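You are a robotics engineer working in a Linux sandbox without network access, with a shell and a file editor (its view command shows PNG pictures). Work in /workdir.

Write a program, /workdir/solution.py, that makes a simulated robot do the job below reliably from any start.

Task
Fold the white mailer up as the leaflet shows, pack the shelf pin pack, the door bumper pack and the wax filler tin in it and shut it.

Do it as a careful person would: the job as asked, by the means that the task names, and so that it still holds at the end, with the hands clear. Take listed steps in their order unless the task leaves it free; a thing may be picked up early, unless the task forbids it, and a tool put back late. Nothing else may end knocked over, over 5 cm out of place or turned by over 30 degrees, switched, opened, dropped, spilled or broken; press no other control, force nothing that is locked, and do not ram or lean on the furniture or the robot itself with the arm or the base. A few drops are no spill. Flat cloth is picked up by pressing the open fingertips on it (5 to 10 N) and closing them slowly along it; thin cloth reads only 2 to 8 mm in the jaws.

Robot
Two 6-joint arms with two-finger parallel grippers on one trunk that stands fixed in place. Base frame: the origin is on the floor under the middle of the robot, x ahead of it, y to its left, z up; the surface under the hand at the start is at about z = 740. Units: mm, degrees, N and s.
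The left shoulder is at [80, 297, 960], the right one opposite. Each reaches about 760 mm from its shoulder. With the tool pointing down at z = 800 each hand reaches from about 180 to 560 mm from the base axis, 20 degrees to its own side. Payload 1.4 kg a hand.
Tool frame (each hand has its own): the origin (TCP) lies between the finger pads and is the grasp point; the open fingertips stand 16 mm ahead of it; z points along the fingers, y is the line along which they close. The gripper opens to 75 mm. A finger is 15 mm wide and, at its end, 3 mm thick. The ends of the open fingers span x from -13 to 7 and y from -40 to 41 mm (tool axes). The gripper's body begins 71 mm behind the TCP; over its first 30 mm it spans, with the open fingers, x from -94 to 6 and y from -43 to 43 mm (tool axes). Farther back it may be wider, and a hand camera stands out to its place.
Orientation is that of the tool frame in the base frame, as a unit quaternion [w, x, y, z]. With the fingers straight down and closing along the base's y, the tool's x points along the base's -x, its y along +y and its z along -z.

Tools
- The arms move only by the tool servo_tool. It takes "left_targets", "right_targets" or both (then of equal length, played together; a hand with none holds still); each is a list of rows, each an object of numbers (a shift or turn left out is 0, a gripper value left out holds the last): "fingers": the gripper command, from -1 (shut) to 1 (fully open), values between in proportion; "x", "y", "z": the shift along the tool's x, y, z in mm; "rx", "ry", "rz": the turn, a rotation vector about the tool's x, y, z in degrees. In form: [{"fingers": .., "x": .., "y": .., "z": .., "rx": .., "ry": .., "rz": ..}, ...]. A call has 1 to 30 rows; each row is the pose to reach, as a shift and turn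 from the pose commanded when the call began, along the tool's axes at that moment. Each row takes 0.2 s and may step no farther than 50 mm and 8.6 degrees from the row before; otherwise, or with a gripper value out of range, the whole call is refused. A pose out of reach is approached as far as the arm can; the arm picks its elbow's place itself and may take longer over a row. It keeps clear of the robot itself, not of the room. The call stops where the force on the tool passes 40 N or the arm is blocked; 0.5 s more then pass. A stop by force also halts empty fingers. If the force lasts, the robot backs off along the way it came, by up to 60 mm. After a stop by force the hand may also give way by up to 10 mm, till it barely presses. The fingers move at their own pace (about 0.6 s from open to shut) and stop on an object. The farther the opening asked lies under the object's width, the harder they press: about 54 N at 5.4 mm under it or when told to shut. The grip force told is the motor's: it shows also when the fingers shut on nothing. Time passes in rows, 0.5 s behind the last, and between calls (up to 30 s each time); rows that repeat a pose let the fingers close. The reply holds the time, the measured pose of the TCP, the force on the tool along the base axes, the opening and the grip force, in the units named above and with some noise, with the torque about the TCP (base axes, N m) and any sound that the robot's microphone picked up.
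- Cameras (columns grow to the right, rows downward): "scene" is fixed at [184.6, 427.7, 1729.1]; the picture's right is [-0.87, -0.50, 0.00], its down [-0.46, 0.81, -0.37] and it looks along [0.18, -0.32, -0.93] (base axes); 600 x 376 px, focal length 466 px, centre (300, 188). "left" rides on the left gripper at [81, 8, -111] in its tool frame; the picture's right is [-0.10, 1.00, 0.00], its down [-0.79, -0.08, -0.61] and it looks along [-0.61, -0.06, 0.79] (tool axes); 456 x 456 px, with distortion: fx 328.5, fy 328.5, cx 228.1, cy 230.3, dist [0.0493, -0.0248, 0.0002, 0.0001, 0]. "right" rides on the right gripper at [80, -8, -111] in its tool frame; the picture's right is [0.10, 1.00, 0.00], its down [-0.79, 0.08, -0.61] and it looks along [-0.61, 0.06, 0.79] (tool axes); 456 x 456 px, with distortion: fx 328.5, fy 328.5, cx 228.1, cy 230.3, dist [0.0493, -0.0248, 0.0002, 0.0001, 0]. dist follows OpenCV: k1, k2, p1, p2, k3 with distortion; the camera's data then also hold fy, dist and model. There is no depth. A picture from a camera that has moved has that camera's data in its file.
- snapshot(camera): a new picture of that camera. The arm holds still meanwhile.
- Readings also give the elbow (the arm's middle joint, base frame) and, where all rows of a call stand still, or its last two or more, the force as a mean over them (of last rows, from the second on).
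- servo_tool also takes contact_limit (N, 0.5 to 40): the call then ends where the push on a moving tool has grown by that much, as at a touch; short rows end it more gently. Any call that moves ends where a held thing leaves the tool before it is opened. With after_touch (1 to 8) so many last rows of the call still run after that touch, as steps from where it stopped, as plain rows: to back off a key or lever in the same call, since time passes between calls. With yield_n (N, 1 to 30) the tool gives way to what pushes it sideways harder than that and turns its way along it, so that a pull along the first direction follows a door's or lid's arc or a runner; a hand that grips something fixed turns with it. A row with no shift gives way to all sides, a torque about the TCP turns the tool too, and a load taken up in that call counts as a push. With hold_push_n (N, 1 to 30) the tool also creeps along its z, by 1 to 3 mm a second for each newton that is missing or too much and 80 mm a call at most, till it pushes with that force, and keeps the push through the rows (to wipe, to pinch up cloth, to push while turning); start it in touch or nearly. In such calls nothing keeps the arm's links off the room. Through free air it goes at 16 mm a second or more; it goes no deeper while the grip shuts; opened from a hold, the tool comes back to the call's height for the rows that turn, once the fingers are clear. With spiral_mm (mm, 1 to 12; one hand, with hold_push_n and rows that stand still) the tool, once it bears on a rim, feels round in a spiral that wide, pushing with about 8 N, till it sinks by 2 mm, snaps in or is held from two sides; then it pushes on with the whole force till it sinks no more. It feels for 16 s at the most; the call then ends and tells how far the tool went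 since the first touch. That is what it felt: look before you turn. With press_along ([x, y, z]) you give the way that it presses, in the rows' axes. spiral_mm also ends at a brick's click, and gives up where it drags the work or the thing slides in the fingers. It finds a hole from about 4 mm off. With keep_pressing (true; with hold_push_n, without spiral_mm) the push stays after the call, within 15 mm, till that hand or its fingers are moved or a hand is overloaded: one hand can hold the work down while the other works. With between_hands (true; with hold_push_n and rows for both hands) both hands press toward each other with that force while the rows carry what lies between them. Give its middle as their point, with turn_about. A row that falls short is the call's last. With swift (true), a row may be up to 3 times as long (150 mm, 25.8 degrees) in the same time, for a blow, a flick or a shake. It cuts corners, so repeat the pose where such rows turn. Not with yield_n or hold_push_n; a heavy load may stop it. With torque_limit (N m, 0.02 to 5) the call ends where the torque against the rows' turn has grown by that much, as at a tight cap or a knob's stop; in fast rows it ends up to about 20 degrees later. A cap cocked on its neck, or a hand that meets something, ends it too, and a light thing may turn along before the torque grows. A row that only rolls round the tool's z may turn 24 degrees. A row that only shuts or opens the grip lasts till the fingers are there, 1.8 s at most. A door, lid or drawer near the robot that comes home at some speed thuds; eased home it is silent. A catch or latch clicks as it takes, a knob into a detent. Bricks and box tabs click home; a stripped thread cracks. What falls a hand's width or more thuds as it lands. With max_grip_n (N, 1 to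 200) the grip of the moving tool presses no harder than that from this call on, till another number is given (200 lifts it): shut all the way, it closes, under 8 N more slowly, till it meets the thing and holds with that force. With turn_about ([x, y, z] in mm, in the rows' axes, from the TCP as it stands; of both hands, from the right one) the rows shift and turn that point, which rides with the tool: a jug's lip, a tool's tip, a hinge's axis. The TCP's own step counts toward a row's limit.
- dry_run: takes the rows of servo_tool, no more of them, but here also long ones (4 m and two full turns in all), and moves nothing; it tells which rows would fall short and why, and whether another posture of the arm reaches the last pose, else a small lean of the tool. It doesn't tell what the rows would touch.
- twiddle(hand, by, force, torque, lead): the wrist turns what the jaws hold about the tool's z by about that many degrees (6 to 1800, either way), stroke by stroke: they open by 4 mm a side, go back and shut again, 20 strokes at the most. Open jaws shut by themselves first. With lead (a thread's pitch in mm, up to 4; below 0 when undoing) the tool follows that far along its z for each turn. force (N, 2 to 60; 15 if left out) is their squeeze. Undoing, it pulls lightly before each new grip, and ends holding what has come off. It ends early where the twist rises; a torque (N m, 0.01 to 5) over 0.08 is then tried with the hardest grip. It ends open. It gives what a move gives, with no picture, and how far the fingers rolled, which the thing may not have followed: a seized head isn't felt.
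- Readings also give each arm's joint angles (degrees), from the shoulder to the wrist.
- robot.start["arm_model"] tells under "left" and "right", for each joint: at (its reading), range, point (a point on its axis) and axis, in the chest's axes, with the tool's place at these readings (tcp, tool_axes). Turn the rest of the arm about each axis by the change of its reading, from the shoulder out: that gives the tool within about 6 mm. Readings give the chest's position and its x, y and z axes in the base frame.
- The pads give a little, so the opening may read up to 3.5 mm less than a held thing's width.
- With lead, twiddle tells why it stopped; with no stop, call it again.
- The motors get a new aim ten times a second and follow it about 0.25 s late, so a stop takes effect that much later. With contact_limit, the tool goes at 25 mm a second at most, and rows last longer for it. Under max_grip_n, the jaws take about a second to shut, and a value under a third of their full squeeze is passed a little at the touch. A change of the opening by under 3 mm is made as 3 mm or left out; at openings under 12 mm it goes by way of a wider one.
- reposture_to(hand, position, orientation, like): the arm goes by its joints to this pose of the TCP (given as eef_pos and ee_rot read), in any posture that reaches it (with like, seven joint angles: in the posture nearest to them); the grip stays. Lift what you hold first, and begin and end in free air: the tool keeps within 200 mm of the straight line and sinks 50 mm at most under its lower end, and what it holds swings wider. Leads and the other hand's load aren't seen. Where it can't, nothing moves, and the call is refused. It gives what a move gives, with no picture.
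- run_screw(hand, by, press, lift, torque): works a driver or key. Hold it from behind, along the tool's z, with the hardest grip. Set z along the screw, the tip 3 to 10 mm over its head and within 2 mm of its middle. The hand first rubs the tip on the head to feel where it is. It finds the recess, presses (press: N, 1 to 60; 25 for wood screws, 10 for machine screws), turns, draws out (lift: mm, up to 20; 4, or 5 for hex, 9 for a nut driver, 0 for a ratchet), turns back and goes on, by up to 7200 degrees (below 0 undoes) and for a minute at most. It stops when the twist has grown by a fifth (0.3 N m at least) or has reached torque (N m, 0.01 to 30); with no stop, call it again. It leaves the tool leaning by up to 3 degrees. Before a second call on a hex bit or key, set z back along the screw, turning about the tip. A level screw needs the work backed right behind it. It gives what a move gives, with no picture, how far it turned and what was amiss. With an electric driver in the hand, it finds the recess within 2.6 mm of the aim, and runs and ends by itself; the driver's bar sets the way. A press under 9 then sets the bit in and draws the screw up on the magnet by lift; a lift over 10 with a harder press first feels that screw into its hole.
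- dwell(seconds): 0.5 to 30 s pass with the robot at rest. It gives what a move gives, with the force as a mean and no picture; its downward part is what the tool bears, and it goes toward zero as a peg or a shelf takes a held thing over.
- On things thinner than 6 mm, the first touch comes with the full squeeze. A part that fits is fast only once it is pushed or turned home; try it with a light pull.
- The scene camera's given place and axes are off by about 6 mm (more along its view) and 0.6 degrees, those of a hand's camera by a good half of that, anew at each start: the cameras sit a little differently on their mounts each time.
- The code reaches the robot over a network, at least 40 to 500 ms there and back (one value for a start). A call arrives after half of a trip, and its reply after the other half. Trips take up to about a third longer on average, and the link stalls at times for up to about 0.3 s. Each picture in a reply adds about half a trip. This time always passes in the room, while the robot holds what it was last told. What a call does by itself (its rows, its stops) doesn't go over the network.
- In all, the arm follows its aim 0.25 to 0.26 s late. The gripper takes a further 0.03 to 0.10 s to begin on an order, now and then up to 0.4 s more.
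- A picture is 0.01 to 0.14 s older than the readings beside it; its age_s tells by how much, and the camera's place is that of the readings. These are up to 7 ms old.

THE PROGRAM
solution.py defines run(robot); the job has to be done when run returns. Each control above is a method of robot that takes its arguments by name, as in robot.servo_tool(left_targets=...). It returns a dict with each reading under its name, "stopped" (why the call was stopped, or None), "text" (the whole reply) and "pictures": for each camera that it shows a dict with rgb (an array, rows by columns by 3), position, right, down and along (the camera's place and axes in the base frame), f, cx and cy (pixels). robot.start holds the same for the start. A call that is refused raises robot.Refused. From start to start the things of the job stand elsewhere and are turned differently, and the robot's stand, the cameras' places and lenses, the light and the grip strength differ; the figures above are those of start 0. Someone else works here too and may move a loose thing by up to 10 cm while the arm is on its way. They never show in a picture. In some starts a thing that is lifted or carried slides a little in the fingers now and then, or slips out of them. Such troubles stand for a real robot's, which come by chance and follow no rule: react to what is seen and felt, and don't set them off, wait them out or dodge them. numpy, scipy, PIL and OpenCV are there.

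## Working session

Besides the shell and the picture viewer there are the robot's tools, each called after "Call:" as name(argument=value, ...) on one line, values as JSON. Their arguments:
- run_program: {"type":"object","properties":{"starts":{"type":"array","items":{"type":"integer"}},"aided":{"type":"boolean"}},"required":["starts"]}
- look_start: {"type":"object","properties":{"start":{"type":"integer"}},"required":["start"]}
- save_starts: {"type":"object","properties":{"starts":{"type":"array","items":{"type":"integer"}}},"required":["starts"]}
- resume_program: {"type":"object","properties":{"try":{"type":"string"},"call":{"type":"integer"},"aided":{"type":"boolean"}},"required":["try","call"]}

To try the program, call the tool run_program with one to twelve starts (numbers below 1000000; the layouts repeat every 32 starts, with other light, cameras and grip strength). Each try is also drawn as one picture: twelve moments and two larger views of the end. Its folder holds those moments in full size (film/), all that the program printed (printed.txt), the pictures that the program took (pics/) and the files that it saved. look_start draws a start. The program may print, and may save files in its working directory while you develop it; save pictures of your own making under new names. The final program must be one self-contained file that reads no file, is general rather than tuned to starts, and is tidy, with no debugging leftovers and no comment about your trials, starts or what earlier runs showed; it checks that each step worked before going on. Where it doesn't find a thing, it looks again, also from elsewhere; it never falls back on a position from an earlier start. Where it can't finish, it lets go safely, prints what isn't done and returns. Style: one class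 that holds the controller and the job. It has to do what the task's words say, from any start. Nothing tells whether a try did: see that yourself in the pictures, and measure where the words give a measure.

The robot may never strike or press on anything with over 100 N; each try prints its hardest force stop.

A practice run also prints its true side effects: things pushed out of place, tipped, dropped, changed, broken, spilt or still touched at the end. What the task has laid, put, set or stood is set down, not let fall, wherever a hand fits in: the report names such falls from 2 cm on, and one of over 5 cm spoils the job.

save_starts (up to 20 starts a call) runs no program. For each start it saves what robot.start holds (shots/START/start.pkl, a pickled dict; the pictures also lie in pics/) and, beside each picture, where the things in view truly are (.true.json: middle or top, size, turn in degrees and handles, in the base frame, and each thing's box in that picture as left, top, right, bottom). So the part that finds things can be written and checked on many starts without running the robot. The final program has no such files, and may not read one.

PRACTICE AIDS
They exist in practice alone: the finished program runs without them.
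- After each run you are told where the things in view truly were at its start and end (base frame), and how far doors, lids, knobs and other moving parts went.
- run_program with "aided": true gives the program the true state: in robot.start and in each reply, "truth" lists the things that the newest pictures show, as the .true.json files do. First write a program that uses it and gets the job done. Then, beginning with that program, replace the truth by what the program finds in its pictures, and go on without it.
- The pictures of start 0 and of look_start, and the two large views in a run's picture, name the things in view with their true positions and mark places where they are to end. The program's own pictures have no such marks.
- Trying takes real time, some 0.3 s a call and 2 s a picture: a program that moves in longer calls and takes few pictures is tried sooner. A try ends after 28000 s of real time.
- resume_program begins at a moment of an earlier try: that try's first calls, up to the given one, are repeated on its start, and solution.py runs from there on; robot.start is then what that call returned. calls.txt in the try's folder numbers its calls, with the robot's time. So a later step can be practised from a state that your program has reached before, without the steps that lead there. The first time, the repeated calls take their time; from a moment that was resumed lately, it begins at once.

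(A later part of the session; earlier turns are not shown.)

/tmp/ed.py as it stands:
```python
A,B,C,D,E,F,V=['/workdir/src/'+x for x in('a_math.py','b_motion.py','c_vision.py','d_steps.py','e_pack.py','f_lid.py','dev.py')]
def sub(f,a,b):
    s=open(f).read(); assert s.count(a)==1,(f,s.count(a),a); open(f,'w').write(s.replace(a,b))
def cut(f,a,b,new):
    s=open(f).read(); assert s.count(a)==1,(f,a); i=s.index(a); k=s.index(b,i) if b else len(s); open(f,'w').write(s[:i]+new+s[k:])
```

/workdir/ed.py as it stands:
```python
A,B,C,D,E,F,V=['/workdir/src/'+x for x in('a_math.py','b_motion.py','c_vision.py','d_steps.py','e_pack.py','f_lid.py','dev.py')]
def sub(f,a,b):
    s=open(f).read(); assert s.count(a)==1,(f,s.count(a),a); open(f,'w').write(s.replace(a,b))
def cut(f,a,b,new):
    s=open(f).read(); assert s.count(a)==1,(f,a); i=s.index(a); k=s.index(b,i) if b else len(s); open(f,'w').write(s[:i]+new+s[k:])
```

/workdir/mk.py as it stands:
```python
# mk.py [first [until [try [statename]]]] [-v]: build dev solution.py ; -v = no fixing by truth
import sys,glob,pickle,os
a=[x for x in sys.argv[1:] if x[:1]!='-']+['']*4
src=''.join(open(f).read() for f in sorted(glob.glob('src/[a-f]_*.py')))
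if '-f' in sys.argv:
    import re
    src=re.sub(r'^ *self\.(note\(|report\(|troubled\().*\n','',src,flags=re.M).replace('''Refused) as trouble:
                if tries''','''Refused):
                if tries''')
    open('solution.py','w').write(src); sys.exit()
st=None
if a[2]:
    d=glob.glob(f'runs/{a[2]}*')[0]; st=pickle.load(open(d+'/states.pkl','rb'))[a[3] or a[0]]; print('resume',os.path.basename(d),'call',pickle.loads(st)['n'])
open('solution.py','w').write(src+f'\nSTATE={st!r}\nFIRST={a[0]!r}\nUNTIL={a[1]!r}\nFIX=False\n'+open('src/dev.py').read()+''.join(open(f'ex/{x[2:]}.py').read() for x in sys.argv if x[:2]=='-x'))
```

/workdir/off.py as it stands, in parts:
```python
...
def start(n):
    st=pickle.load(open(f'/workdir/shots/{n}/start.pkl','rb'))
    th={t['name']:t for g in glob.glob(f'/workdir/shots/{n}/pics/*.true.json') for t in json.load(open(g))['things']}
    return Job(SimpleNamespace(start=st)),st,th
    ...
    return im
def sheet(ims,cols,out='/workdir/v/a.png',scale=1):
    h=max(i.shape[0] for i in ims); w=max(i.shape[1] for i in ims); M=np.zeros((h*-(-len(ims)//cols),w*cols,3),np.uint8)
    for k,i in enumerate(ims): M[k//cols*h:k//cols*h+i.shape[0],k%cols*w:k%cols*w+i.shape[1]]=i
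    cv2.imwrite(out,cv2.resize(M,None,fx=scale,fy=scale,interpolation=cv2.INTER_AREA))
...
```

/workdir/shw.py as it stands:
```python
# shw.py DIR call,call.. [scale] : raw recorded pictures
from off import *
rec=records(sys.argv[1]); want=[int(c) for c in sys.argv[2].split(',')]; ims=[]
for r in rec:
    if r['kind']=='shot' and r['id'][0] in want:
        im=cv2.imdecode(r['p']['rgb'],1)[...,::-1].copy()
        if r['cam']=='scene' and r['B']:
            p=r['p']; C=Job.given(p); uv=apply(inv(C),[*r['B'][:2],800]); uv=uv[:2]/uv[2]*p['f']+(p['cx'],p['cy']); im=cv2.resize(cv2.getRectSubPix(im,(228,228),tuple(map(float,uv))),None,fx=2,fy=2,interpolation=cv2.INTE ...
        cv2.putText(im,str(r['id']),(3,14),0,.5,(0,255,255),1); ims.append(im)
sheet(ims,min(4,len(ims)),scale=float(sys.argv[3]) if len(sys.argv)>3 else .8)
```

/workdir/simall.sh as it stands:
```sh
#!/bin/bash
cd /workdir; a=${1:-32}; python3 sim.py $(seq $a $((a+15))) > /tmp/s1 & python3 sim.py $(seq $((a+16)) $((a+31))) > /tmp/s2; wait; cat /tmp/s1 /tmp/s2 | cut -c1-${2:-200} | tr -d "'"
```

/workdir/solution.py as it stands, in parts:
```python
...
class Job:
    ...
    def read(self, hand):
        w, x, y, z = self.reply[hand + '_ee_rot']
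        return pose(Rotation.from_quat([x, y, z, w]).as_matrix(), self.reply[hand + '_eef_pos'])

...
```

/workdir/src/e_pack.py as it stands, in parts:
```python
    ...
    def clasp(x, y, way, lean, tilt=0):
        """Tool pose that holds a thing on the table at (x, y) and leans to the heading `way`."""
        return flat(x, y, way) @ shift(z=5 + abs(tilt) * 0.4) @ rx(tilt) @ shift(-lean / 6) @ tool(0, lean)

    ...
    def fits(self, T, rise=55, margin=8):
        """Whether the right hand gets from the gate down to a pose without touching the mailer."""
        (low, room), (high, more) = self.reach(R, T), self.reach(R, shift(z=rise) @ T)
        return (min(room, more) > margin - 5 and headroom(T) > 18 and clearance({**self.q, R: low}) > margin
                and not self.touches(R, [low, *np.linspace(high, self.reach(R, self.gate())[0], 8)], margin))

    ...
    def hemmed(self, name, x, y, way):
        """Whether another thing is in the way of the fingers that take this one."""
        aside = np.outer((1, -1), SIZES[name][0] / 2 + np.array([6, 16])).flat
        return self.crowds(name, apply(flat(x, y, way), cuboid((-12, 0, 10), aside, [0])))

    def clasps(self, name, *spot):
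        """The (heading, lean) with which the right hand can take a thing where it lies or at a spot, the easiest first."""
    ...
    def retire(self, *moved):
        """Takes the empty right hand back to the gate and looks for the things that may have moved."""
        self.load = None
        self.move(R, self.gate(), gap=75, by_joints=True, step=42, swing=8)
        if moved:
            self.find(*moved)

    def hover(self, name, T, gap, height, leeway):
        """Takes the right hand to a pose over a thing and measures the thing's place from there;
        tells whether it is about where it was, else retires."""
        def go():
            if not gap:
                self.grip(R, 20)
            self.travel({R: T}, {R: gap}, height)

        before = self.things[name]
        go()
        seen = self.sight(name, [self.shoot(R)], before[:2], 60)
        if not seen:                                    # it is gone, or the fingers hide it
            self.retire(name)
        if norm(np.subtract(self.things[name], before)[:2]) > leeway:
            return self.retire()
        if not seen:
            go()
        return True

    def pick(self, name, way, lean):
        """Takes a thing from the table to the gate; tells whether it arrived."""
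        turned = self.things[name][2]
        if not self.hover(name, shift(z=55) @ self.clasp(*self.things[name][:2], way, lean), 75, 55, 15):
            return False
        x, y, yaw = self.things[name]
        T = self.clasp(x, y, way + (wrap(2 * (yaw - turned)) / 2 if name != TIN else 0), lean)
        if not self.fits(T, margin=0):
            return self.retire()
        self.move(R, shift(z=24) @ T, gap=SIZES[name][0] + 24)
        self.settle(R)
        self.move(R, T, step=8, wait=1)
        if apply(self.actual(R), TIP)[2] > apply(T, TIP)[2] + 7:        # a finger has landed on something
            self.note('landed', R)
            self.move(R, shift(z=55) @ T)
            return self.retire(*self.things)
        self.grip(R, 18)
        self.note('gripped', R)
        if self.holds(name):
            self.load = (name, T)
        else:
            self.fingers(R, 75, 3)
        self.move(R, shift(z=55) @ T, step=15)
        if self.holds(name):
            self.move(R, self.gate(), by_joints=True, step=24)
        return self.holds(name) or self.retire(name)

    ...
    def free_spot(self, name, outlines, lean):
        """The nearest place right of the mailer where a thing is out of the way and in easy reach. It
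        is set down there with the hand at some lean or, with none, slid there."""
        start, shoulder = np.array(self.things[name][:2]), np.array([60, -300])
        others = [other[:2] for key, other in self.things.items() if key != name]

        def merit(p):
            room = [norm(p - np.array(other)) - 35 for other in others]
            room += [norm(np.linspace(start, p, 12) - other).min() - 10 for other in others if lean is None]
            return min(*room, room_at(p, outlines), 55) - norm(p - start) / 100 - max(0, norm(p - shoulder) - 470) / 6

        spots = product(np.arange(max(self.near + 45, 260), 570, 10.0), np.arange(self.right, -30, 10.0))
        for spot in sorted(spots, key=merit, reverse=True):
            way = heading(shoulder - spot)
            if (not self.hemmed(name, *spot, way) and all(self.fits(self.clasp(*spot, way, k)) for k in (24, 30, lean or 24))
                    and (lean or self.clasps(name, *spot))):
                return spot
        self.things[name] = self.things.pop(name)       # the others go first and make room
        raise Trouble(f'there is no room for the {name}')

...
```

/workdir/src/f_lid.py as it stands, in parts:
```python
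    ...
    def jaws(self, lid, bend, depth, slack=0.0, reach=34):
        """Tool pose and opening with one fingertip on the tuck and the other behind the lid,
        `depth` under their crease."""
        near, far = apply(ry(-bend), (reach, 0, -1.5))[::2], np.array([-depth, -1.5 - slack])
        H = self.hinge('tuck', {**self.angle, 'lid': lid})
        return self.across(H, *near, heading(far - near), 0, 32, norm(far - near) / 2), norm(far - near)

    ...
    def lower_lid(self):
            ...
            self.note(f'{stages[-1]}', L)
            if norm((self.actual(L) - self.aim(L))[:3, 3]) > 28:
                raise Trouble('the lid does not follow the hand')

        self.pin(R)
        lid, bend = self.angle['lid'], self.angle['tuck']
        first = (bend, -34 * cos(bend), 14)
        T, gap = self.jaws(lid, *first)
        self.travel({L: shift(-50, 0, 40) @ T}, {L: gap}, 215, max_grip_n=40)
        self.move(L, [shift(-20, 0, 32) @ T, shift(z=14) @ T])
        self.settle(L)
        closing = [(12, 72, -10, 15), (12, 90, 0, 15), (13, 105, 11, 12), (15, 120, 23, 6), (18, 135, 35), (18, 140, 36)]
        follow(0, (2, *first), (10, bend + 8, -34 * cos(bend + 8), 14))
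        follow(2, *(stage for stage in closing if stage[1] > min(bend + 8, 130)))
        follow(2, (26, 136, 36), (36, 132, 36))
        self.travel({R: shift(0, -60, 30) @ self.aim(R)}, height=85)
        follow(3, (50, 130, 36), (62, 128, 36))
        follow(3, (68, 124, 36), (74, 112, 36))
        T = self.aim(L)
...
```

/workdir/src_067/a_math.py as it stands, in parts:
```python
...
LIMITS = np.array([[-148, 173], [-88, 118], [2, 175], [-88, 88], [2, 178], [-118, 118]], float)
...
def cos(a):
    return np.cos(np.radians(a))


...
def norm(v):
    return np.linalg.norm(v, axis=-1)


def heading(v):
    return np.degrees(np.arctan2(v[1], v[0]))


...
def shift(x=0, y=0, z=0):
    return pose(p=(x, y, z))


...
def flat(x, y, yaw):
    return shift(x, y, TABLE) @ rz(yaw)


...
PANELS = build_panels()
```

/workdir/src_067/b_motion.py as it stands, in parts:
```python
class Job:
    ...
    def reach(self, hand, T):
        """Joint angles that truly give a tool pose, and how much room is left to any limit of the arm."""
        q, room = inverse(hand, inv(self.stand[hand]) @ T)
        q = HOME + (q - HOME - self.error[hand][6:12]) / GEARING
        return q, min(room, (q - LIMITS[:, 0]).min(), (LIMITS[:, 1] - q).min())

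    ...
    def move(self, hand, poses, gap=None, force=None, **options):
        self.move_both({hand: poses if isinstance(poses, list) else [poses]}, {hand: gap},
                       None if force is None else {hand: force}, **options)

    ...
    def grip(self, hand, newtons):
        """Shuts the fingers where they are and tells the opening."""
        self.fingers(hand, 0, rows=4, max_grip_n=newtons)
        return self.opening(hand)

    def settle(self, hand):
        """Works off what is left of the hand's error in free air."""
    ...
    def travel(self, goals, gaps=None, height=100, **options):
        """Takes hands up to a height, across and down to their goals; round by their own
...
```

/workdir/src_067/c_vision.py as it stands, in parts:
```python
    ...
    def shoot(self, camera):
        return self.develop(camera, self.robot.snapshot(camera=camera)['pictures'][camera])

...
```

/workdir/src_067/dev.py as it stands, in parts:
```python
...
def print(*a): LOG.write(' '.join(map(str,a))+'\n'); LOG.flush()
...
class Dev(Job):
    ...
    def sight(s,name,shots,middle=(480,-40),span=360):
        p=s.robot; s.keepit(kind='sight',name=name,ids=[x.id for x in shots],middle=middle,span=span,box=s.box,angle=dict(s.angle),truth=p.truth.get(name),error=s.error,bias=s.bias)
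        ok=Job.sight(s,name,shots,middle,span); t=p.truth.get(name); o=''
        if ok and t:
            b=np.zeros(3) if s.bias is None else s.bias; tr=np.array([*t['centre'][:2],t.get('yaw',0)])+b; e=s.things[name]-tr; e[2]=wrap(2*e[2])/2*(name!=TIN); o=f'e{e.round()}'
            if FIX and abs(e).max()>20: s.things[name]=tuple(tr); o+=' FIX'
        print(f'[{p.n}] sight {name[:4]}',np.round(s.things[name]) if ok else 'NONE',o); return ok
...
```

```bash
cd /workdir && cat > endpic.py <<'E'
# endpic.py RUN : last film frames of all starts, cropped round the box
import sys,glob,cv2,numpy as np
ims=[]
for d in sorted(glob.glob(f'/workdir/runs/{sys.argv[1]}_start*')):
    im=cv2.imread(sorted(glob.glob(d+'/film/*'))[-1])[40:340,170:520].copy()
    cv2.putText(im,d.split('start')[1],(3,16),0,.6,(0,255,255),2); ims.append(im)
ims+=[0*ims[0]]*(-len(ims)%4)
cv2.imwrite('/workdir/v/a.png',np.vstack([np.hstack(ims[i:i+4]) for i in range(0,len(ims),4)]))
E
cat > res.sh <<'E'
#!/bin/bash
for d in /workdir/runs/$1_start*; do f=$d/log.txt; echo "#${d##*start} end=$(grep -c '== end' $f) $(grep -E 'TROUBLE|!! stopped' $f | grep -v 'left the tool' | cut -c1-130 | tr '\n' '|')"; done
E
chmod +x res.sh; python3 endpic.py 068; sed -n '/== pack/,/== wings/p' runs/068_start217/log.txt | cut -c1-130 | grep -v "sight door\|sight wax" | head -70
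```

```text
== pack [421] t=769
[425] look step_pack 0.72 e[ 2.7 -0.8 -0. ]  B(403,116,-91,0)
[427] sight shel [ 581. -203.   26.] e[-1.  1.  0.]
[427] shelf pin pack (116, 30) 
[429] sight shel [ 581. -202.   26.] e[-1.  2.  0.]
[434] gripped r [325 179 2] e[1 -1 -3] F[0 -1 2] g0.0/3
[439] sight shel [ 589. -127.   26.] e[-1.  0.  0.]
[439] fetch shelf pin pack to (np.float64(521.0), np.float64(-75.0)) by [] 
[442] sight shel [ 621. -103.   26.] e[32. 22.  1.]
[443] fetch shelf pin pack to (np.float64(521.0), np.float64(-75.0)) by [] 
[446] sight shel [ 586. -125.   20.] e[-3.  0. -5.]
[447] fetch shelf pin pack to (np.float64(521.0), np.float64(-75.0)) by [] 
[450] sight shel [ 598. -118.   28.] e[10.  6.  3.]
[451] fetch shelf pin pack to (np.float64(521.0), np.float64(-75.0)) by [] 
[454] sight shel [ 591. -129.   24.] e[ 3. -5. -1.]
[455] fetch shelf pin pack to (np.float64(521.0), np.float64(-75.0)) by [] 
[458] sight shel [619. -98.  26.] e[31. 26.  1.]
[459] fetch shelf pin pack to (np.float64(521.0), np.float64(-75.0)) by [] 
[462] sight shel [ 590. -125.   26.] e[ 2. -1.  1.]
[463] fetch shelf pin pack to (np.float64(521.0), np.float64(-75.0)) by [] 
[466] sight shel NONE 
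[469] sight shel [ 588. -124.   26.] e[-0.  0.  1.]
[473] hooked r [272 226 11] e[2 2 -3] F[1 1 4] g0.0/0
[474] drawn r [217 149 11] e[-4 -4 -3] F[0 3 5] g0.0/0
[479] sight shel [511. -69.  26.] e[-3. -1.  1.]
[479] fetch shelf pin pack to (np.float64(521.0), np.float64(-75.0)) by [] 
[482] sight shel [513. -62.  32.] e[-1.  6.  7.]
[484] hooked r [168 52 0] e[4 -11 -14] F[1 -1 4] g0.0/0
[485] drawn r [181 63 0] e[11 -11 -14] F[-1 -3 2] g0.0/0
[490] sight shel [511. -69.  26.] e[-3. -1.  1.]
[490] fetch shelf pin pack to (np.float64(521.0), np.float64(-75.0)) by [] 
[493] sight shel [513. -62.  32.] e[-1.  6.  7.]
[495] hooked r [168 52 -1] e[4 -12 -15] F[1 1 5] g0.0/0
[496] drawn r [178 62 0] e[8 -11 -14] F[-1 -3 3] g0.0/0
[501] sight shel [511. -70.  26.] e[-3. -2.  1.]
  [501] TROUBLE the shelf pin pack does not get into the mailer @ pack:1696 step_pack:1703
[504] then l [-400 -379 206] e[4 -1 6] F[0 0 1] g23.8/0
[504] then r [269 -15 114] e[-1 -1 -1] F[0 2 0] g74.9/0
[512] look recover 0.82 lid=-1(+0~2)? tuck=0(+0~20)? 
[515] look recover 0.79 lid=-1(-0~20) tuck=0(+0~20) 
[517] look recover 0.79 lid=-1(-0~20) tuck=0(+0~20) 
[520] look recover 0.75 lid=-2(-1~2) tuck=-1(-1~2) 
[532] look step_pack 0.70 
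[534] sight shel [509. -69.  24.] e[-5. -1. -1.]
[534] fetch shelf pin pack to (np.float64(511.0), np.float64(-75.0)) by [] 
[537] sight shel NONE 
[540] sight shel [512. -71.  24.] e[-2. -3. -1.]
[544] hooked r [148 89 15] e[-1 -2 1] F[1 1 10] g0.0/0 B(397,116,-95,0) lid:-0 rw:0
[545] drawn r [154 91 15] e[-1 -1 1] F[0 -2 6] g0.0/0
[550] sight shel [515. -74.  26.] e[-3. -3.  2.]
[550] shelf pin pack (-64, 36) 
[552] sight shel [518. -73.  24.] e[-0. -2.  0.]
[557] gripped r [189 109 3] e[1 -2 -2] F[0 -1 2] g43.9/15
[560] look pack 0.79 e[ 2.4 -1.8  0.2] 
[566] down r [-44 8 17] e[-2 2 5] F[0 0 0] g43.9/16
[569] sight shel [427. 160.  84.] e[16. -2. -1.]
   items shel [-42.   6.  12.] -180 t0 door [283. 121.   8.] -136 t0 wax  [264.  24.   9.] 19 t0
[571] door bumper pack (218, 24) 
[578] gripped r [276 116 3] e[-1 -2 -2] F[0 -1 2] g41.0/14
[581] look pack 0.76 e[ 1.8 -2.   0.1] 
[587] down r [24 -20 11] e[0 -1 1] F[1 1 0] g41.0/14
   items shel [-43.   6.  12.] -179 t0 door [ 29. -18.  11.] -90 t0 wax  [262.  30.   9.] 20 t0
[592] wax filler tin (np.float64(-155.35322914806883), 36) 
[599] gripped r [260 26 4] e[2 2 -1] F[-1 0 2] g47.0/16
[602] look pack 0.74 e[ 2.  -1.5  0.2] 
[608] down r [32 38 11] e[-4 3 1] F[0 -1 1] g47.0/16 B(402,118,-93,0) lid:-3
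   items shel [-42.   7.  12.] -180 t0 door [ 29. -19.  11.] -91 t0 wax  [37. 25. 12.] -14 t0
== wings [613] t=1128
```

View /workdir/v/a.png

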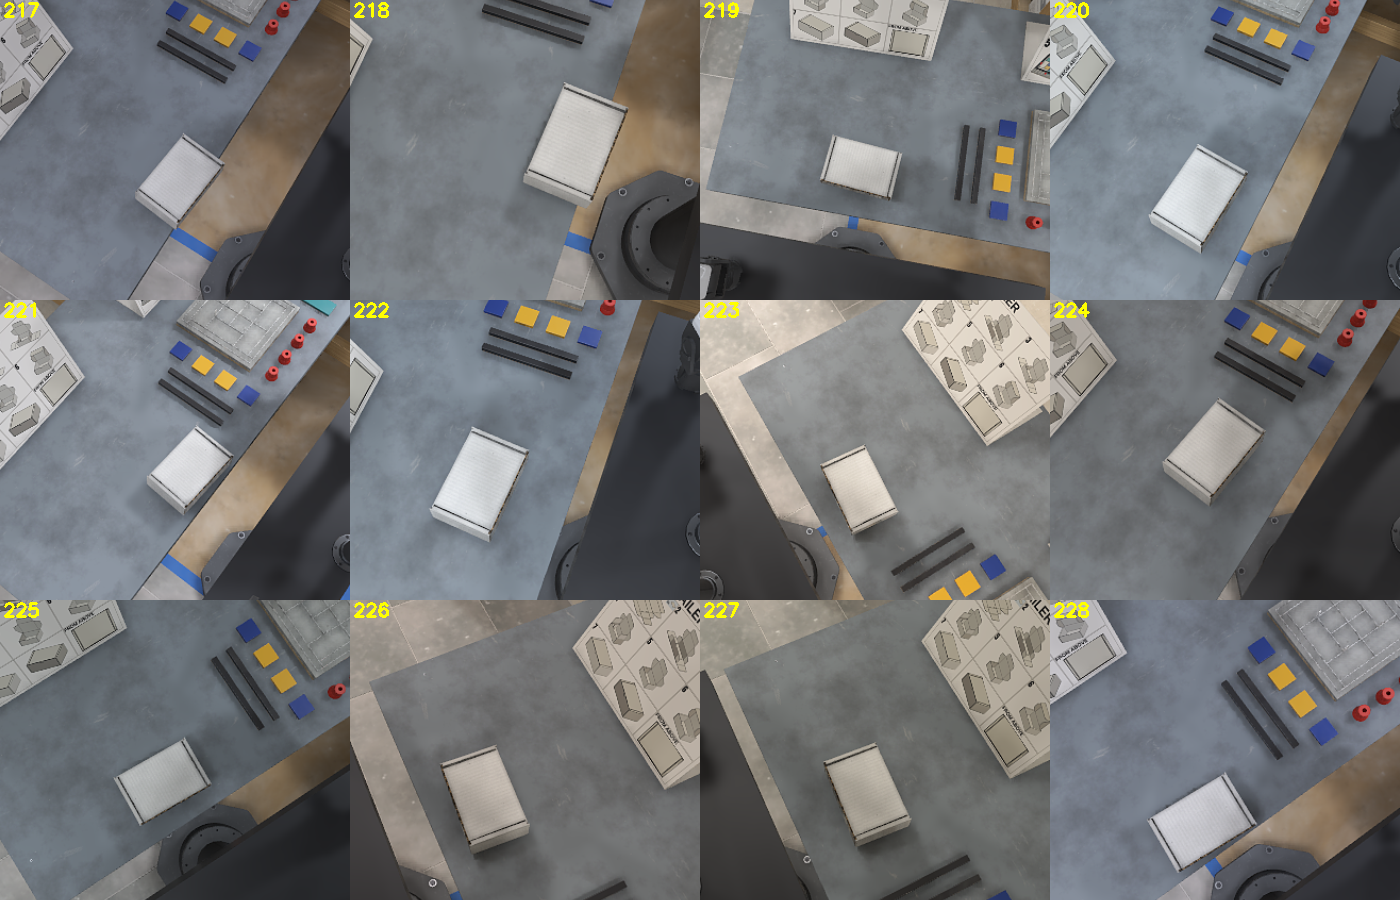

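```bash
cd /workdir && sed -n '/== clear/,/== front /p' runs/068_start219/log.txt | cut -c1-150 | head -30; echo; grep -B8 -A6 "passed its limit" runs/068_start221/log.txt | cut -c1-150; echo; sed -n '/== tuck/,$p' runs/068_start227/log.txt | cut -c1-170
```

```text
== clear [39] t=69
[39] fetch door bumper pack to (np.float64(505.0), np.float64(-149.0)) by [] 
[42] sight door [557. -54.  40.] e[-0.  3. -1.]
[44] hooked r [59 -229 7] e[-1 6 -6] F[4 2 4] g0.0/0
[45] drawn r [-37 -308 -2] e[-18 0 -15] F[3 3 2] g0.0/0
[50] sight shel [454. -68.  50.] e[-2.  1. -1.]
[50] sight door [ 509. -158.   92.] e[-14.   2.   5.]
[50] sight wax  [336. -97.   0.] e[1. 3. 0.]
== turn [50] t=102
[54] look drag 0.90 
  [57] !! stopped in row 10 (right hand): the arm was blocked (hand on something 
[62] look drag 0.93  B(437,163,7,0)
[66] look drag 0.89 
  [69] !! stopped in row 5 (right hand): the arm was blocked (hand on something  
[74] look drag 0.94  B(429,159,2,0)
== front [76] t=139

[80] sight wax  [459. -57.   0.] e[ 2.  4. -0.]
[85] gripped r [301 192 3] e[2 0 -2] F[-1 0 1] g46.9/17
[91] down r [317 188 2] e[2 -3 -3] F[-1 1 2] g46.9/18
[96] sight wax  [446. -71.   0.] e[-0.  2. -0.]
== turn [96] t=179
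[101] look drag 0.96 
[104] dragged 1/16/16 [442.7 270.3 -99.2] l [-61 87 1] e[-1 -8 -1] F[3 5 8] g0.0/0 B(439,296,-110,0)
[104] dragged r [210 -42 -3] e[10 -12 -5] F[-4 -6 9] g0.0/0
  [105] !! stopped in row 6 (right hand): the force on the tool passed its limit  
[110] look drag 0.97  B(436,297,-109,0)
[114] look drag 0.97 
[117] dragged 1/14/14 [431.  261.9 -84.6] l [-63 179 2] e[-3 -6 0] F[5 2 8] g0.0/0 B(435,280,-90,0)
[117] dragged r [135 -27 0] e[10 3 -2] F[-5 0 6] g0.0/0
[118] dragged 4/14/14 [424.7 228.3 -60.7] l [-64 178 1] e[-4 -7 -1] F[4 4 8] g0.0/0 B(421,262,-73,0)
[118] dragged r [136 -29 0] e[11 1 -2] F[-2 -4 9] g0.0/0

== tuck [536] t=917
[540] look step_tuck 0.69 
[542] gripped l [3 64 212] e[3 -3 -12] F[0 2 2] g2.4/36 lid:0 tuck:-4
[543] over l [3 50 189] e[3 -3 -3] F[-2 -1 3] g2.4/36 back:88 lid:-4 tuck:81
[550] look step_tuck 0.56 tuck=46(+5~8)  back:91 lid:2 tuck:41
== lid [551] t=947
[556] (10, 54, np.float64(-19.984698577944087), 14) l [1 31 206] e[1 1 2] F[0 2 0] g42.3/0 back:90 lid:-1
[557] (18, 140, 36) l [1 61 181] e[1 39 33] F[-3 0 12] g25.2/1 lid:-6 tuck:35
  [557] TROUBLE the lid does not follow the hand @ follow:1823 lower_lid:1834 step_lid:1855
[560] then l [1 61 181] e[1 39 33] F[-3 0 12] g25.2/1
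[560] then r [80 -37 68] e[-1 -1 -1] F[0 -1 9] g0.0/3
[577] look recover 0.70 e[1.4 2.1 0.3] lid=-1(+0~2)? tuck=37(+0~2)? rw=90(+0~20)? lw=89(+0~20)?  B(368,30,-94,0) lid:-1 tuck:37
[580] look recover 0.76 e[3.  0.3 0.7] lid=-1(-0~2) tuck=37(+0~20) rw=134(+45~2) lw=88(-0~2) 
[582] look recover 0.75 e[3.  0.2 0.7] tuck=37(+0~20) rw=136(+47~2) 
[585] look recover 0.70 e[3.6 0.1 0.5] tuck=37(-0~2) rw=136(+47~2) 
[597] look pin 0.64 e[2.1 3.1 0.2] rw=136(+47~2) 
[602] pinned r [81 -33 68] e[1 1 -1] F[1 -1 12] g0.0/27
[608] (10, np.float64(44.76287034851991), np.float64(-24.140925306921606), 14) l [2 37 211] e[2 4 3] F[0 2 1] g37.2/0 back:91 lid:6 tuck:48
  [609] !! stopped in row 19 (left hand): the held thing left the tool; the comma 
[610] (18, 140, 36) l [1 29 157] e[1 5 9] F[-1 0 7] g25.7/2 back:91 lid:11 tuck:131
[611] (36, 132, 36) l [2 8 143] e[2 10 11] F[1 3 3] g29.8/2 lid:24
[614] (62, 128, 36) l [1 -25 104] e[1 1 6] F[-1 0 4] g31.8/4 lid:55 tuck:129
[615] (74, 112, 36) l [-2 -38 75] e[-2 -3 -3] F[0 0 2] g40.1/2 B(369,32,-94,0) lid:74 tuck:108
[617] closed in l [-2 -39 77] e[-7 -9 -9] F[-1 0 -1] g40.0/1 tuck:107
[618] released l [-4 -44 83] e[-10 -1 -8] F[0 -2 1] g58.1/0 tuck:102
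[619] down l [-3 -47 70] e[-9 -1 -5] F[-1 0 4] g58.1/0 lid:86 tuck:94
[621] pressed l [-7 -48 61] e[-12 -2 -15] F[1 -1 12] g58.1/0 lid:91 tuck:89
[626] look step_lid 0.83 e[ 2.7 -0.9  0.2] rw=136(+47~2) 
== end [628] t=1070
```

```bash
cd /workdir && python3 shw.py 068_start227 549,550,558,559,560 0.9; grep -h "^\[[0-9]*\] (10, " runs/06[378]_start*/log.txt runs/058*/log.txt runs/056*/log.txt | sed 's/(10, .*14) //; s/back:[0-9]* //' | awk '{printf "%s %s %s %s %s %s %s %s | ", $3,$4,$5,$6,$7,$8,$(NF-1),$NF; if (NR%3==0) print ""}' | cut -c1-200
```

```text
[-1 36 212] e[-1 4 7] lid:7 tuck:49 | [1 27 205] e[1 -1 1] g42.3/0 tuck:76 | [3 34 200] e[3 3 4] lid:6 tuck:68 | 
[3 34 212] e[3 2 7] lid:6 tuck:49 | [2 31 199] e[2 0 5] lid:5 tuck:72 | [1 32 210] e[1 2 6] lid:6 tuck:52 | 
[3 34 207] e[3 5 4] lid:8 tuck:52 | [3 36 210] e[3 5 6] lid:7 tuck:48 | [3 36 210] e[3 4 6] lid:7 tuck:49 | 
[5 36 206] e[5 7 3] lid:7 tuck:49 | [3 35 208] e[3 4 4] lid:7 tuck:50 | [6 37 209] e[6 6 5] lid:6 tuck:49 | 
[3 36 210] e[3 4 4] lid:6 tuck:48 | [2 13 187] e[2 2 5] lid:16 tuck:78 | [2 32 210] e[2 3 4] lid:7 tuck:48 | 
[2 37 210] e[2 5 4] lid:6 tuck:50 | [4 37 211] e[4 6 7] lid:7 tuck:48 | [4 37 210] e[4 5 6] lid:6 tuck:52 | 
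[3 32 203] e[3 0 -2] 2] g40.3/0 | [3 37 213] e[3 6 7] lid:6 tuck:45 | [2 34 209] e[2 2 5] lid:7 tuck:51 | 
[3 36 210] e[3 5 6] tuck:48 lid:8 | [2 35 210] e[2 3 6] lid:7 tuck:50 | [2 36 211] e[2 3 5] lid:7 tuck:49 | 
[2 34 212] e[2 5 7] lid:6 tuck:49 | [3 37 211] e[3 5 7] lid:7 tuck:48 | [2 37 209] e[2 5 5] lid:7 tuck:51 | 
[2 35 210] e[2 3 6] lid:8 tuck:51 | [2 36 211] e[2 4 7] lid:7 tuck:50 | [1 31 206] e[1 1 2] g42.3/0 lid:-1 | 
[2 37 211] e[2 4 3] lid:6 tuck:48 | [4 37 211] e[4 5 7] lid:7 tuck:49 | [2 34 210] e[2 2 5] lid:6 tuck:49 | 
[4 38 210] e[4 6 6] lid:7 tuck:48 | [2 35 208] e[2 3 5] tuck:50 lid:8 | [2 33 207] e[2 2 3] lid:8 tuck:52 | 
[3 38 208] e[3 7 4] lid:7 tuck:52 | [3 35 206] e[3 4 2] lid:7 tuck:52 | [4 36 208] e[4 5 4] lid:8 tuck:49 | 
[3 36 211] e[3 4 6] lid:7 tuck:50 | [2 36 210] e[2 4 7] lid:6 tuck:50 | [3 38 212] e[3 6 6] lid:6 tuck:48 | 
[2 35 211] e[2 2 4] lid:6 tuck:48 | [0 37 210] e[0 5 5] lid:6 tuck:49 | [3 11 187] e[3 4 6] lid:17 tuck:78 | 
[1 35 209] e[1 3 4] lid:6 tuck:49 | [4 37 211] e[4 5 5] lid:6 tuck:49 | [3 40 207] e[3 11 4] lid:8 tuck:54 | 
[2 34 211] e[2 4 5] lid:6 tuck:48 | [3 36 210] e[3 5 6] lid:7 tuck:49 | [2 34 208] e[2 2 4] lid:8 tuck:51 | 
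[2 5 190] e[2 4 7] lid:20 tuck:69 | [6 37 210] e[6 5 6] lid:8 tuck:47 | [5 38 210] e[5 6 6] lid:6 tuck:47 | 
[1 36 209] e[1 4 5] lid:6 tuck:49 | [2 35 211] e[2 3 4] lid:6 tuck:48 | [3 8 187] e[3 1 4] lid:17 tuck:74 | 
[3 36 208] e[3 5 4] lid:7 tuck:51 | 
```

View /workdir/v/a.png

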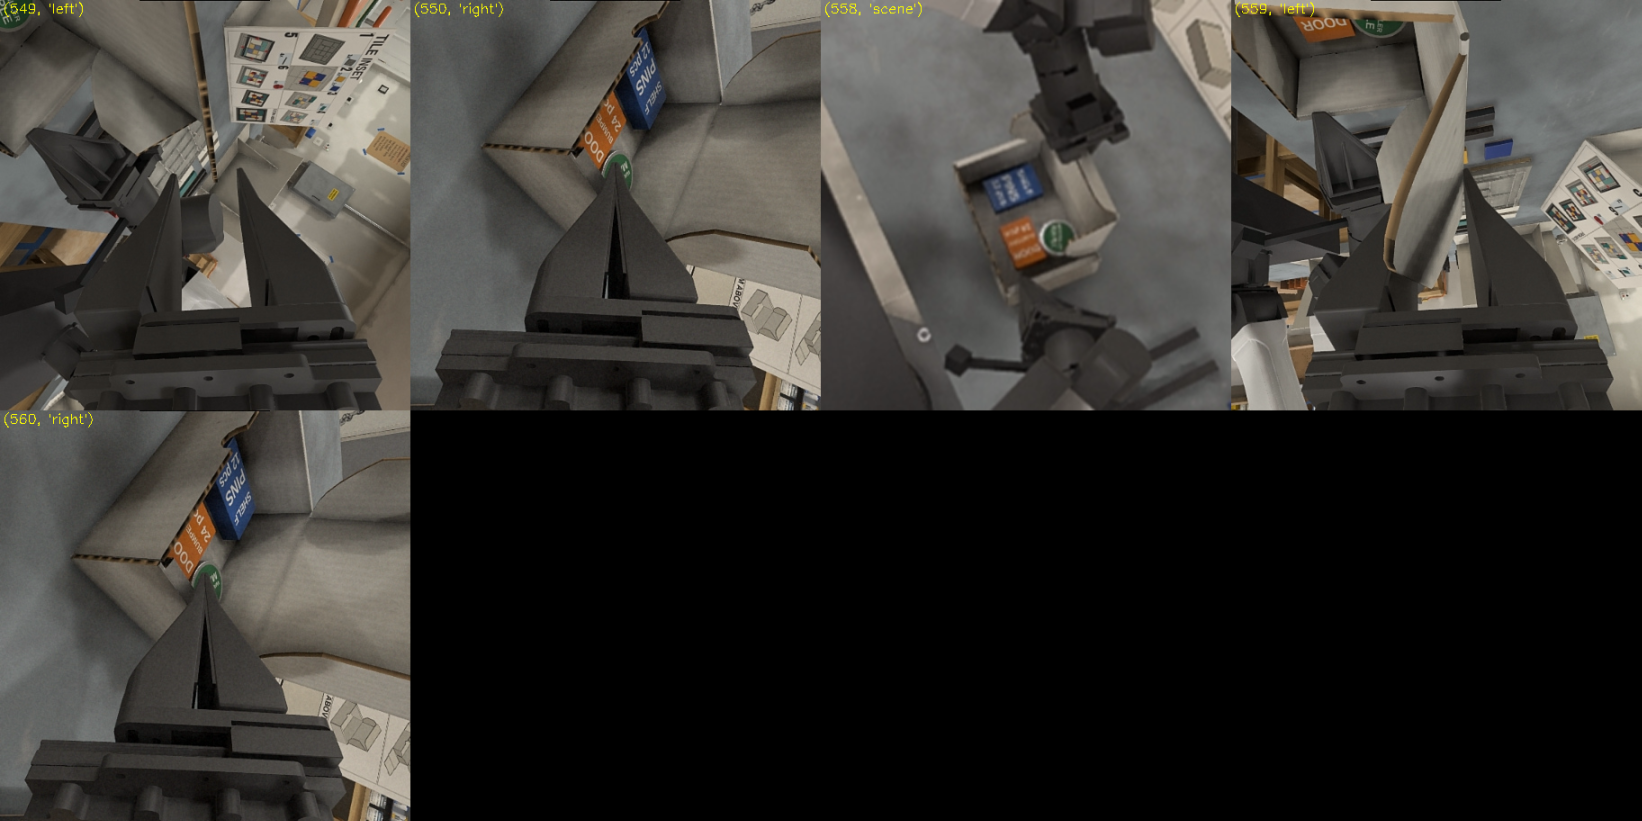

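```bash
cd /workdir && cat > t79.py <<'E'
from off import *
j=start(0)[0]
for box in ((378,30,-95),(398,28,-95),(368,35,-91),(385,20,-99)):
    j.box=flat(*box); j.angle.update(back=90,lid=0,tuck=45)
    T,gap=j.jaws(0,45,-34*cos(45),14)
    print(box,[ (d,round(j.reach(L,shift(d[0],0,d[1])@T)[1])) for d in ((-50,40),(-20,32),(0,14),(-50,54),(-16,46),(-30,54),(-10,44),(0,30))], j.reach(L,shift(-16,0,46)@T)[0].round())
print(LIMITS.T, PANELS['tuck'][2])
E
python3 t79.py; grep -n "BERTHS" -A3 src/a_*.py | head; cat sim.py | head -60
```

```text
(378, 30, -95) [((-50, 40), 16), ((-20, 32), 13), ((0, 14), 13), ((-50, 54), 12), ((-16, 46), 8), ((-30, 54), 8), ((-10, 44), 7), ((0, 30), 9)] [ 30.  36.  51.  80.  60. -60.]
(398, 28, -95) [((-50, 40), 12), ((-20, 32), 8), ((0, 14), 8), ((-50, 54), 8), ((-16, 46), 2), ((-30, 54), 3), ((-10, 44), 0), ((0, 30), 2)] [ 29.  43.  38.  86.  60. -62.]
(368, 35, -91) [((-50, 40), 20), ((-20, 32), 18), ((0, 14), 19), ((-50, 54), 16), ((-16, 46), 13), ((-30, 54), 14), ((-10, 44), 13), ((0, 30), 15)] [ 30.  30.  61.  75.  61. -56.]
(385, 20, -99) [((-50, 40), 11), ((-20, 32), 7), ((0, 14), 7), ((-50, 54), 7), ((-16, 46), 1), ((-30, 54), 2), ((-10, 44), -1), ((0, 30), 1)] [ 31.  43.  38.  87.  60. -64.]
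[[-148.  -88.    2.  -88.    2. -118.]
 [ 173.  118.  175.   88.  178.  118.]] [(0, -77), (36.7, -76.2), (51, -70.3), (56.9, -56), (56.9, 56), (51, 70.3), (36.7, 76.2), (0, 77)]
src/a_math.py:33:BERTHS = {PINS: (-42, 0, -90, (28, 32), -9),        # place in the box, the hand's heading there, how far it may
src/a_math.py-34-          BUMPERS: (28, -19, 0, (18, 36), -3),      # lean that way, and its tilt away from the nearest wall
src/a_math.py-35-          TIN: (36, 29, -90, (40, 40), 3)}
src/a_math.py-36-
# kinematic dry run of solution.py: reach, arm/bench clearance, hand body vs table and panels.  sim.py [layouts...]
import sys,pickle,numpy as np,cv2,json,glob
src=open('solution.py').read().replace("LOG=open('log.txt','w')","LOG=open('/tmp/simlog%d.txt','w')"%__import__('os').getpid()).replace("'states.pkl','wb'","'/dev/null','wb'").replace("'rec.pkl','wb'","'/dev/null','wb'")
G={}; exec(src,G); globals().update({k:v for k,v in G.items() if k not in('print','run') and k[0]!='_'})
BODY=np.array([[x,y,z] for x in(-94,-70,-44,-20,6) for y in(-43,-20,0,20,43) for z in(-71,-101)]+[[-44+32*cos(a),32*sin(a),z] for a in range(0,360,45) for z in(-125,-150,-185)],float)
CAMB=np.array([[81+x,y,-111+z] for x in(-21,21) for y in(-21,0,21) for z in(-18,12)],float)
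def fingers(g): return np.array([[x,s*(g/2+t),z] for s in(1,-1) for z,xs,th in((16,(-2,6),2),(-9,(-14,6),7),(-40,(-34,-14,6),14),(-65,(-52,-22,6),20)) for x in xs for t in(0,th)],float)
def stack():
    f=sys._getframe(1); names=[]
    while f: names.append((f.f_code.co_name,f.f_lineno)); f=f.f_back
    return names
class Fake:
    Refused=KeyError
    def __init__(s,st,B,items):
        s.items=items; s.held=None; s.lastgap=0; s.pushed=False
        s.start=dict(st); s.t=0; s.job=None; s.B0=B; s.rep={}; s.n=0; s.pics=0
    def reply(s):
        r=dict(s.start); r['time_s']=s.t; r['stopped']=None; s.n+=1; j=s.job; who=[n for n,l in stack()]
        for h,T in s.T.items():
            T=forward(h,j.q[h]); q=Rotation.from_matrix(T[:3,:3]).as_quat()
            r[h+'_grip_force']=0; r[h+'_eef_pos']=T[:3,3]; r[h+'_ee_rot']=[q[3],*q[:3]]; r[h+'_finger_gap']=max(j.gap[h],8.6 if {'take_wall','roll_side'}&set(who) else 60 if 'pinch_up' in who else 2.2)
        tip=apply(j.aim(R),TIP)
        if j.gap[R]>0: s.held=None
        elif s.held is None and s.lastgap>0 and 'pick' in who:
            for t in s.items.values():
                if norm(tip-t['centre'])<16: s.held=t; s.rel=inv(j.aim(R))@flat(*t['centre'][:2],t['yaw']); s.w=t['size'][0]-1 if s.lastgap>0 else 0
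        if s.held and not s.w and not norm(j.force[R]) and s.pushed: s.held=None
        s.lastgap=j.gap[R]; s.pushed=norm(j.force[R])>0
        if s.held:
            r['right_finger_gap']=s.w; x,y,a=unflat(j.aim(R)@s.rel); s.held['centre']=[x,y,749] if s.w else [*tip[:2],749]; s.held['yaw']=a if s.w else s.held['yaw']
        if s.job.force[L][2]<-25 or s.job.force[R][2]<-25: r['heard']='click, click'
        return r
    def worst(s,k,v,w=''):
        names=stack(); step=[n for n,l in names if n.startswith('step_')]; sub=[f'{n}:{l}' for n,l in names if n not in('worst','check','servo_tool','call','stream','play','move','move_both','travel','hook','approach','solve2','between','<listcomp>')][0]
        d=s.rep.setdefault(step[0] if step else '-',{})
        if v<d.get(k,(1e9,))[0]: d[k]=(v,sub,w)
    def check(s,Q,gaps,transit):
        j=s.job; q=dict(j.q); n=len(next(iter(Q.values())))
        PF={k:inv(j.panel(k)) for k in PANELS}
        for i in range(n):
            q.update({h:Q[h][i] for h in Q}); s.worst('clear',clearance(q))
            for h in Q:
                T=j.place(h,q[h]); s.worst('room',j.reach(h,T)[1],h[0]+str(np.argmin(np.minimum(q[h]-LIMITS[:,0],LIMITS[:,1]-q[h]))))
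                P=apply(T,np.r_[BODY,CAMB+[0,8*SIGN[h],0]]); s.worst('table',P[:,2].min()-TABLE)
                if transit: P=np.r_[P,apply(T,fingers(j.gap[h]))]
                for k,F in PF.items():
                    p=apply(F,P); o=np.array(PANELS[k][2],np.float32); lo,hi=o.min(0),o.max(0)
                    d=np.hypot(norm(np.maximum(np.maximum(lo-p[:,:2],p[:,:2]-hi),0)),p[:,2]); m=d.argmin()
                    if abs(F[2,2])<.99 and d[m]<12: s.worst('panel',np.hypot(min(0,cv2.pointPolygonTest(o,tuple(map(float,p[m,:2])),True)),p[m,2])-1.5,f'{h[0]} {k} '+('body' if m<len(BODY) else 'cam' if m<len(BODY)+len(CAMB) else 'finger'))
    def servo_tool(s,**k):
        for h in s.T:
            T0=s.T[h]
            for w in k.get(h+'_targets',[]):
                T=T0@shift(w['x'],w['y'],w['z'])@turn([w['rx'],w['ry'],w['rz']]); D=inv(s.T[h])@T
                assert norm(D[:3,3])<50 and norm(turn_of(D))<8.6,(s.n,D)
                s.T[h]=T
        s.t+=.8+.2*len(k.get('left_targets',k.get('right_targets'))); return s.reply()
    def dwell(s,seconds): s.t+=seconds; return s.reply()
play=Job.play; solve=Job.solve
def solve2(j,h,T):
```

```bash
cd /workdir && python3 - <<'E'
from ed import *
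sub(F,'''        self.travel({L: shift(-50, 0, 40) @ T}, {L: gap}, 215, max_grip_n=40)
        self.move(L, [shift(-20, 0, 32) @ T, shift(z=14) @ T])
''','''        self.travel({L: shift(-50, 0, 48) @ T}, {L: gap}, 215, max_grip_n=40)
        self.settle(L)
        self.move(L, [shift(-16, 0, 43) @ T, shift(z=14) @ T], step=14)
''')
cut(E,"    def hover(self, name, T, gap, height, leeway):","    def pick(self, name, way, lean):",'''    def hover(self, name, T, gap, height, leeway):
        """Takes the right hand to a pose over a thing and measures the thing's place from there;
        tells whether it is about where it was, else retires."""
        def go():
            if not gap:
                self.grip(R, 20)
            self.travel({R: T}, {R: gap}, height)

        def stayed():
            return norm(np.subtract(self.things[name], before)[:2]) < leeway

        before = self.things[name]
        go()
        if self.sight(name, [self.shoot(R)], before[:2], 60) and stayed():
            return True
        self.retire(name)                               # it has been moved, or the fingers hide it
        if stayed():
            go()
        return stayed()

''')
sub(E,'''        spots = product(np.arange(max(self.near + 45, 260), 570, 10.0), np.arange(self.right, -30, 10.0))
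        for spot in sorted(spots, key=merit, reverse=True):
            way = heading(shoulder - spot)
            if (not self.hemmed(name, *spot, way) and all(self.fits(self.clasp(*spot, way, k)) for k in (24, 30, lean or 24))
                    and (lean or self.clasps(name, *spot))):
                return spot
''','''        spots = product(np.arange(max(self.near + 45, 260), 570, 10.0), np.arange(self.right, -30, 10.0))
        for stray, spot in product((0,) if lean else (12, 0), sorted(spots, key=merit, reverse=True)):
            way, around = heading(shoulder - spot), spot + stray * np.array([(0, 1), (1, 0), (0, -1), (-1, 0)])
            if (not self.hemmed(name, *spot, way) and all(self.fits(self.clasp(*spot, way, k)) for k in (24, 30, lean or 24))
                    and (lean or all(self.clasps(name, *p) for p in around))):
                return spot
''')
E
python3 mk.py && time timeout 570 ./simall.sh 32 > /tmp/sa; grep -c " ok " /tmp/sa; grep "^#" /tmp/sa | cut -c1-150 | grep -v "fetch \[\]"; grep -v "^#" /tmp/sa | sed 's/-\?[0-9]\+ (/(/g' | sort | uniq -c | sort -rn | head -12 | cut -c1-170
```

```text
32
#32 ok 977 y 205 draws 0 fetch [(door, 270, -34), (wax, 430, -84)]
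#33 ok 952 y 170 draws 2 fetch [(shel, 425, -144), (shel, 425, -144)]
#34 ok 951 y 170 draws 2 fetch [(shel, 475, -84), (shel, 475, -84)]
#35 ok 951 y 205 draws 2 fetch [(door, 340, -54), (door, 340, -54)]
#36 ok 1009 y 205 draws 4 fetch [(shel, 465, -74), (door, 545, -124), (door, 545, -124), (shel, 465, -94), (shel, 465, -94)]
#37 ok 952 y 205 draws 0 fetch [(shel, 380, -84)]
#38 ok 995 y 205 draws 2 fetch [(shel, 400, -84), (door, 490, -114), (door, 490, -114), (wax, 290, -64)]
#39 ok 950 y 205 draws 2 fetch [(door, 495, -124), (door, 495, -124)]
#41 ok 965 y 170 draws 2 fetch [(door, 455, -155), (door, 455, -155)]
#44 ok 955 y 204 draws 2 fetch [(door, 295, -54), (door, 295, -54)]
#45 ok 981 y 170 draws 4 fetch [(door, 515, -185), (door, 515, -185), (wax, 515, -185), (wax, 515, -185)]
#46 ok 988 y 205 draws 2 fetch [(door, 505, -124), (door, 505, -124), (wax, 295, -54)]
#47 ok 987 y 205 draws 2 fetch [(door, 495, -124), (door, 495, -124)]
#49 ok 979 y 171 draws 2 fetch [(door, 345, -95), (door, 345, -95)]
#51 ok 966 y 170 draws 2 fetch [(shel, 535, -55), (shel, 535, -55)]
#53 ok 1004 y 205 draws 4 fetch [(shel, 375, -80), (door, 475, -60), (door, 475, -60), (door, 385, -80), (door, 385, -80)]
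#54 ok 999 y 205 draws 2 fetch [(wax, 505, -154), (wax, 505, -154), (shel, 435, -104)]
#57 ok 959 y 170 draws 2 fetch [(door, 495, -175), (door, 495, -175)]
#58 ok 1010 y 205 draws 2 fetch [(shel, 505, -54), (shel, 505, -54), (shel, 495, -84)]
#59 ok 969 y 205 draws 2 fetch [(door, 505, -154), (door, 505, -154), (shel, 415, -144)]
#60 ok 950 y 170 draws 2 fetch [(door, 515, -185), (door, 515, -185)]
#61 ok 1006 y 205 draws 2 fetch [(shel, 475, -80), (shel, 475, -80), (door, 565, -80), (wax, 355, -80)]
#63 ok 958 y 205 draws 0 fetch [(door, 525, -124)]
     31    lid          panel (lower_lid:1849 l tuck body);
      1    pack         panel (put:1598 r tuck body);
      1    lid          lean (lower_lid:1832 ); panel (lower_lid:1849 l tuck body);
      1    front_ears   clear (twist:1229 );
real	4m51.020s
user	9m1.024s
sys	0m0.554s
```

```bash
cd /workdir && rm -rf src_069 && cp -r src src_069 && python3 mk.py -f && cp solution.py final_069.py && wc -l solution.py && python3 -c "import ast;ast.parse(open('solution.py').read())" && grep -n "note\|troubled\|report" solution.py | head
```

```text
1943 solution.py
```

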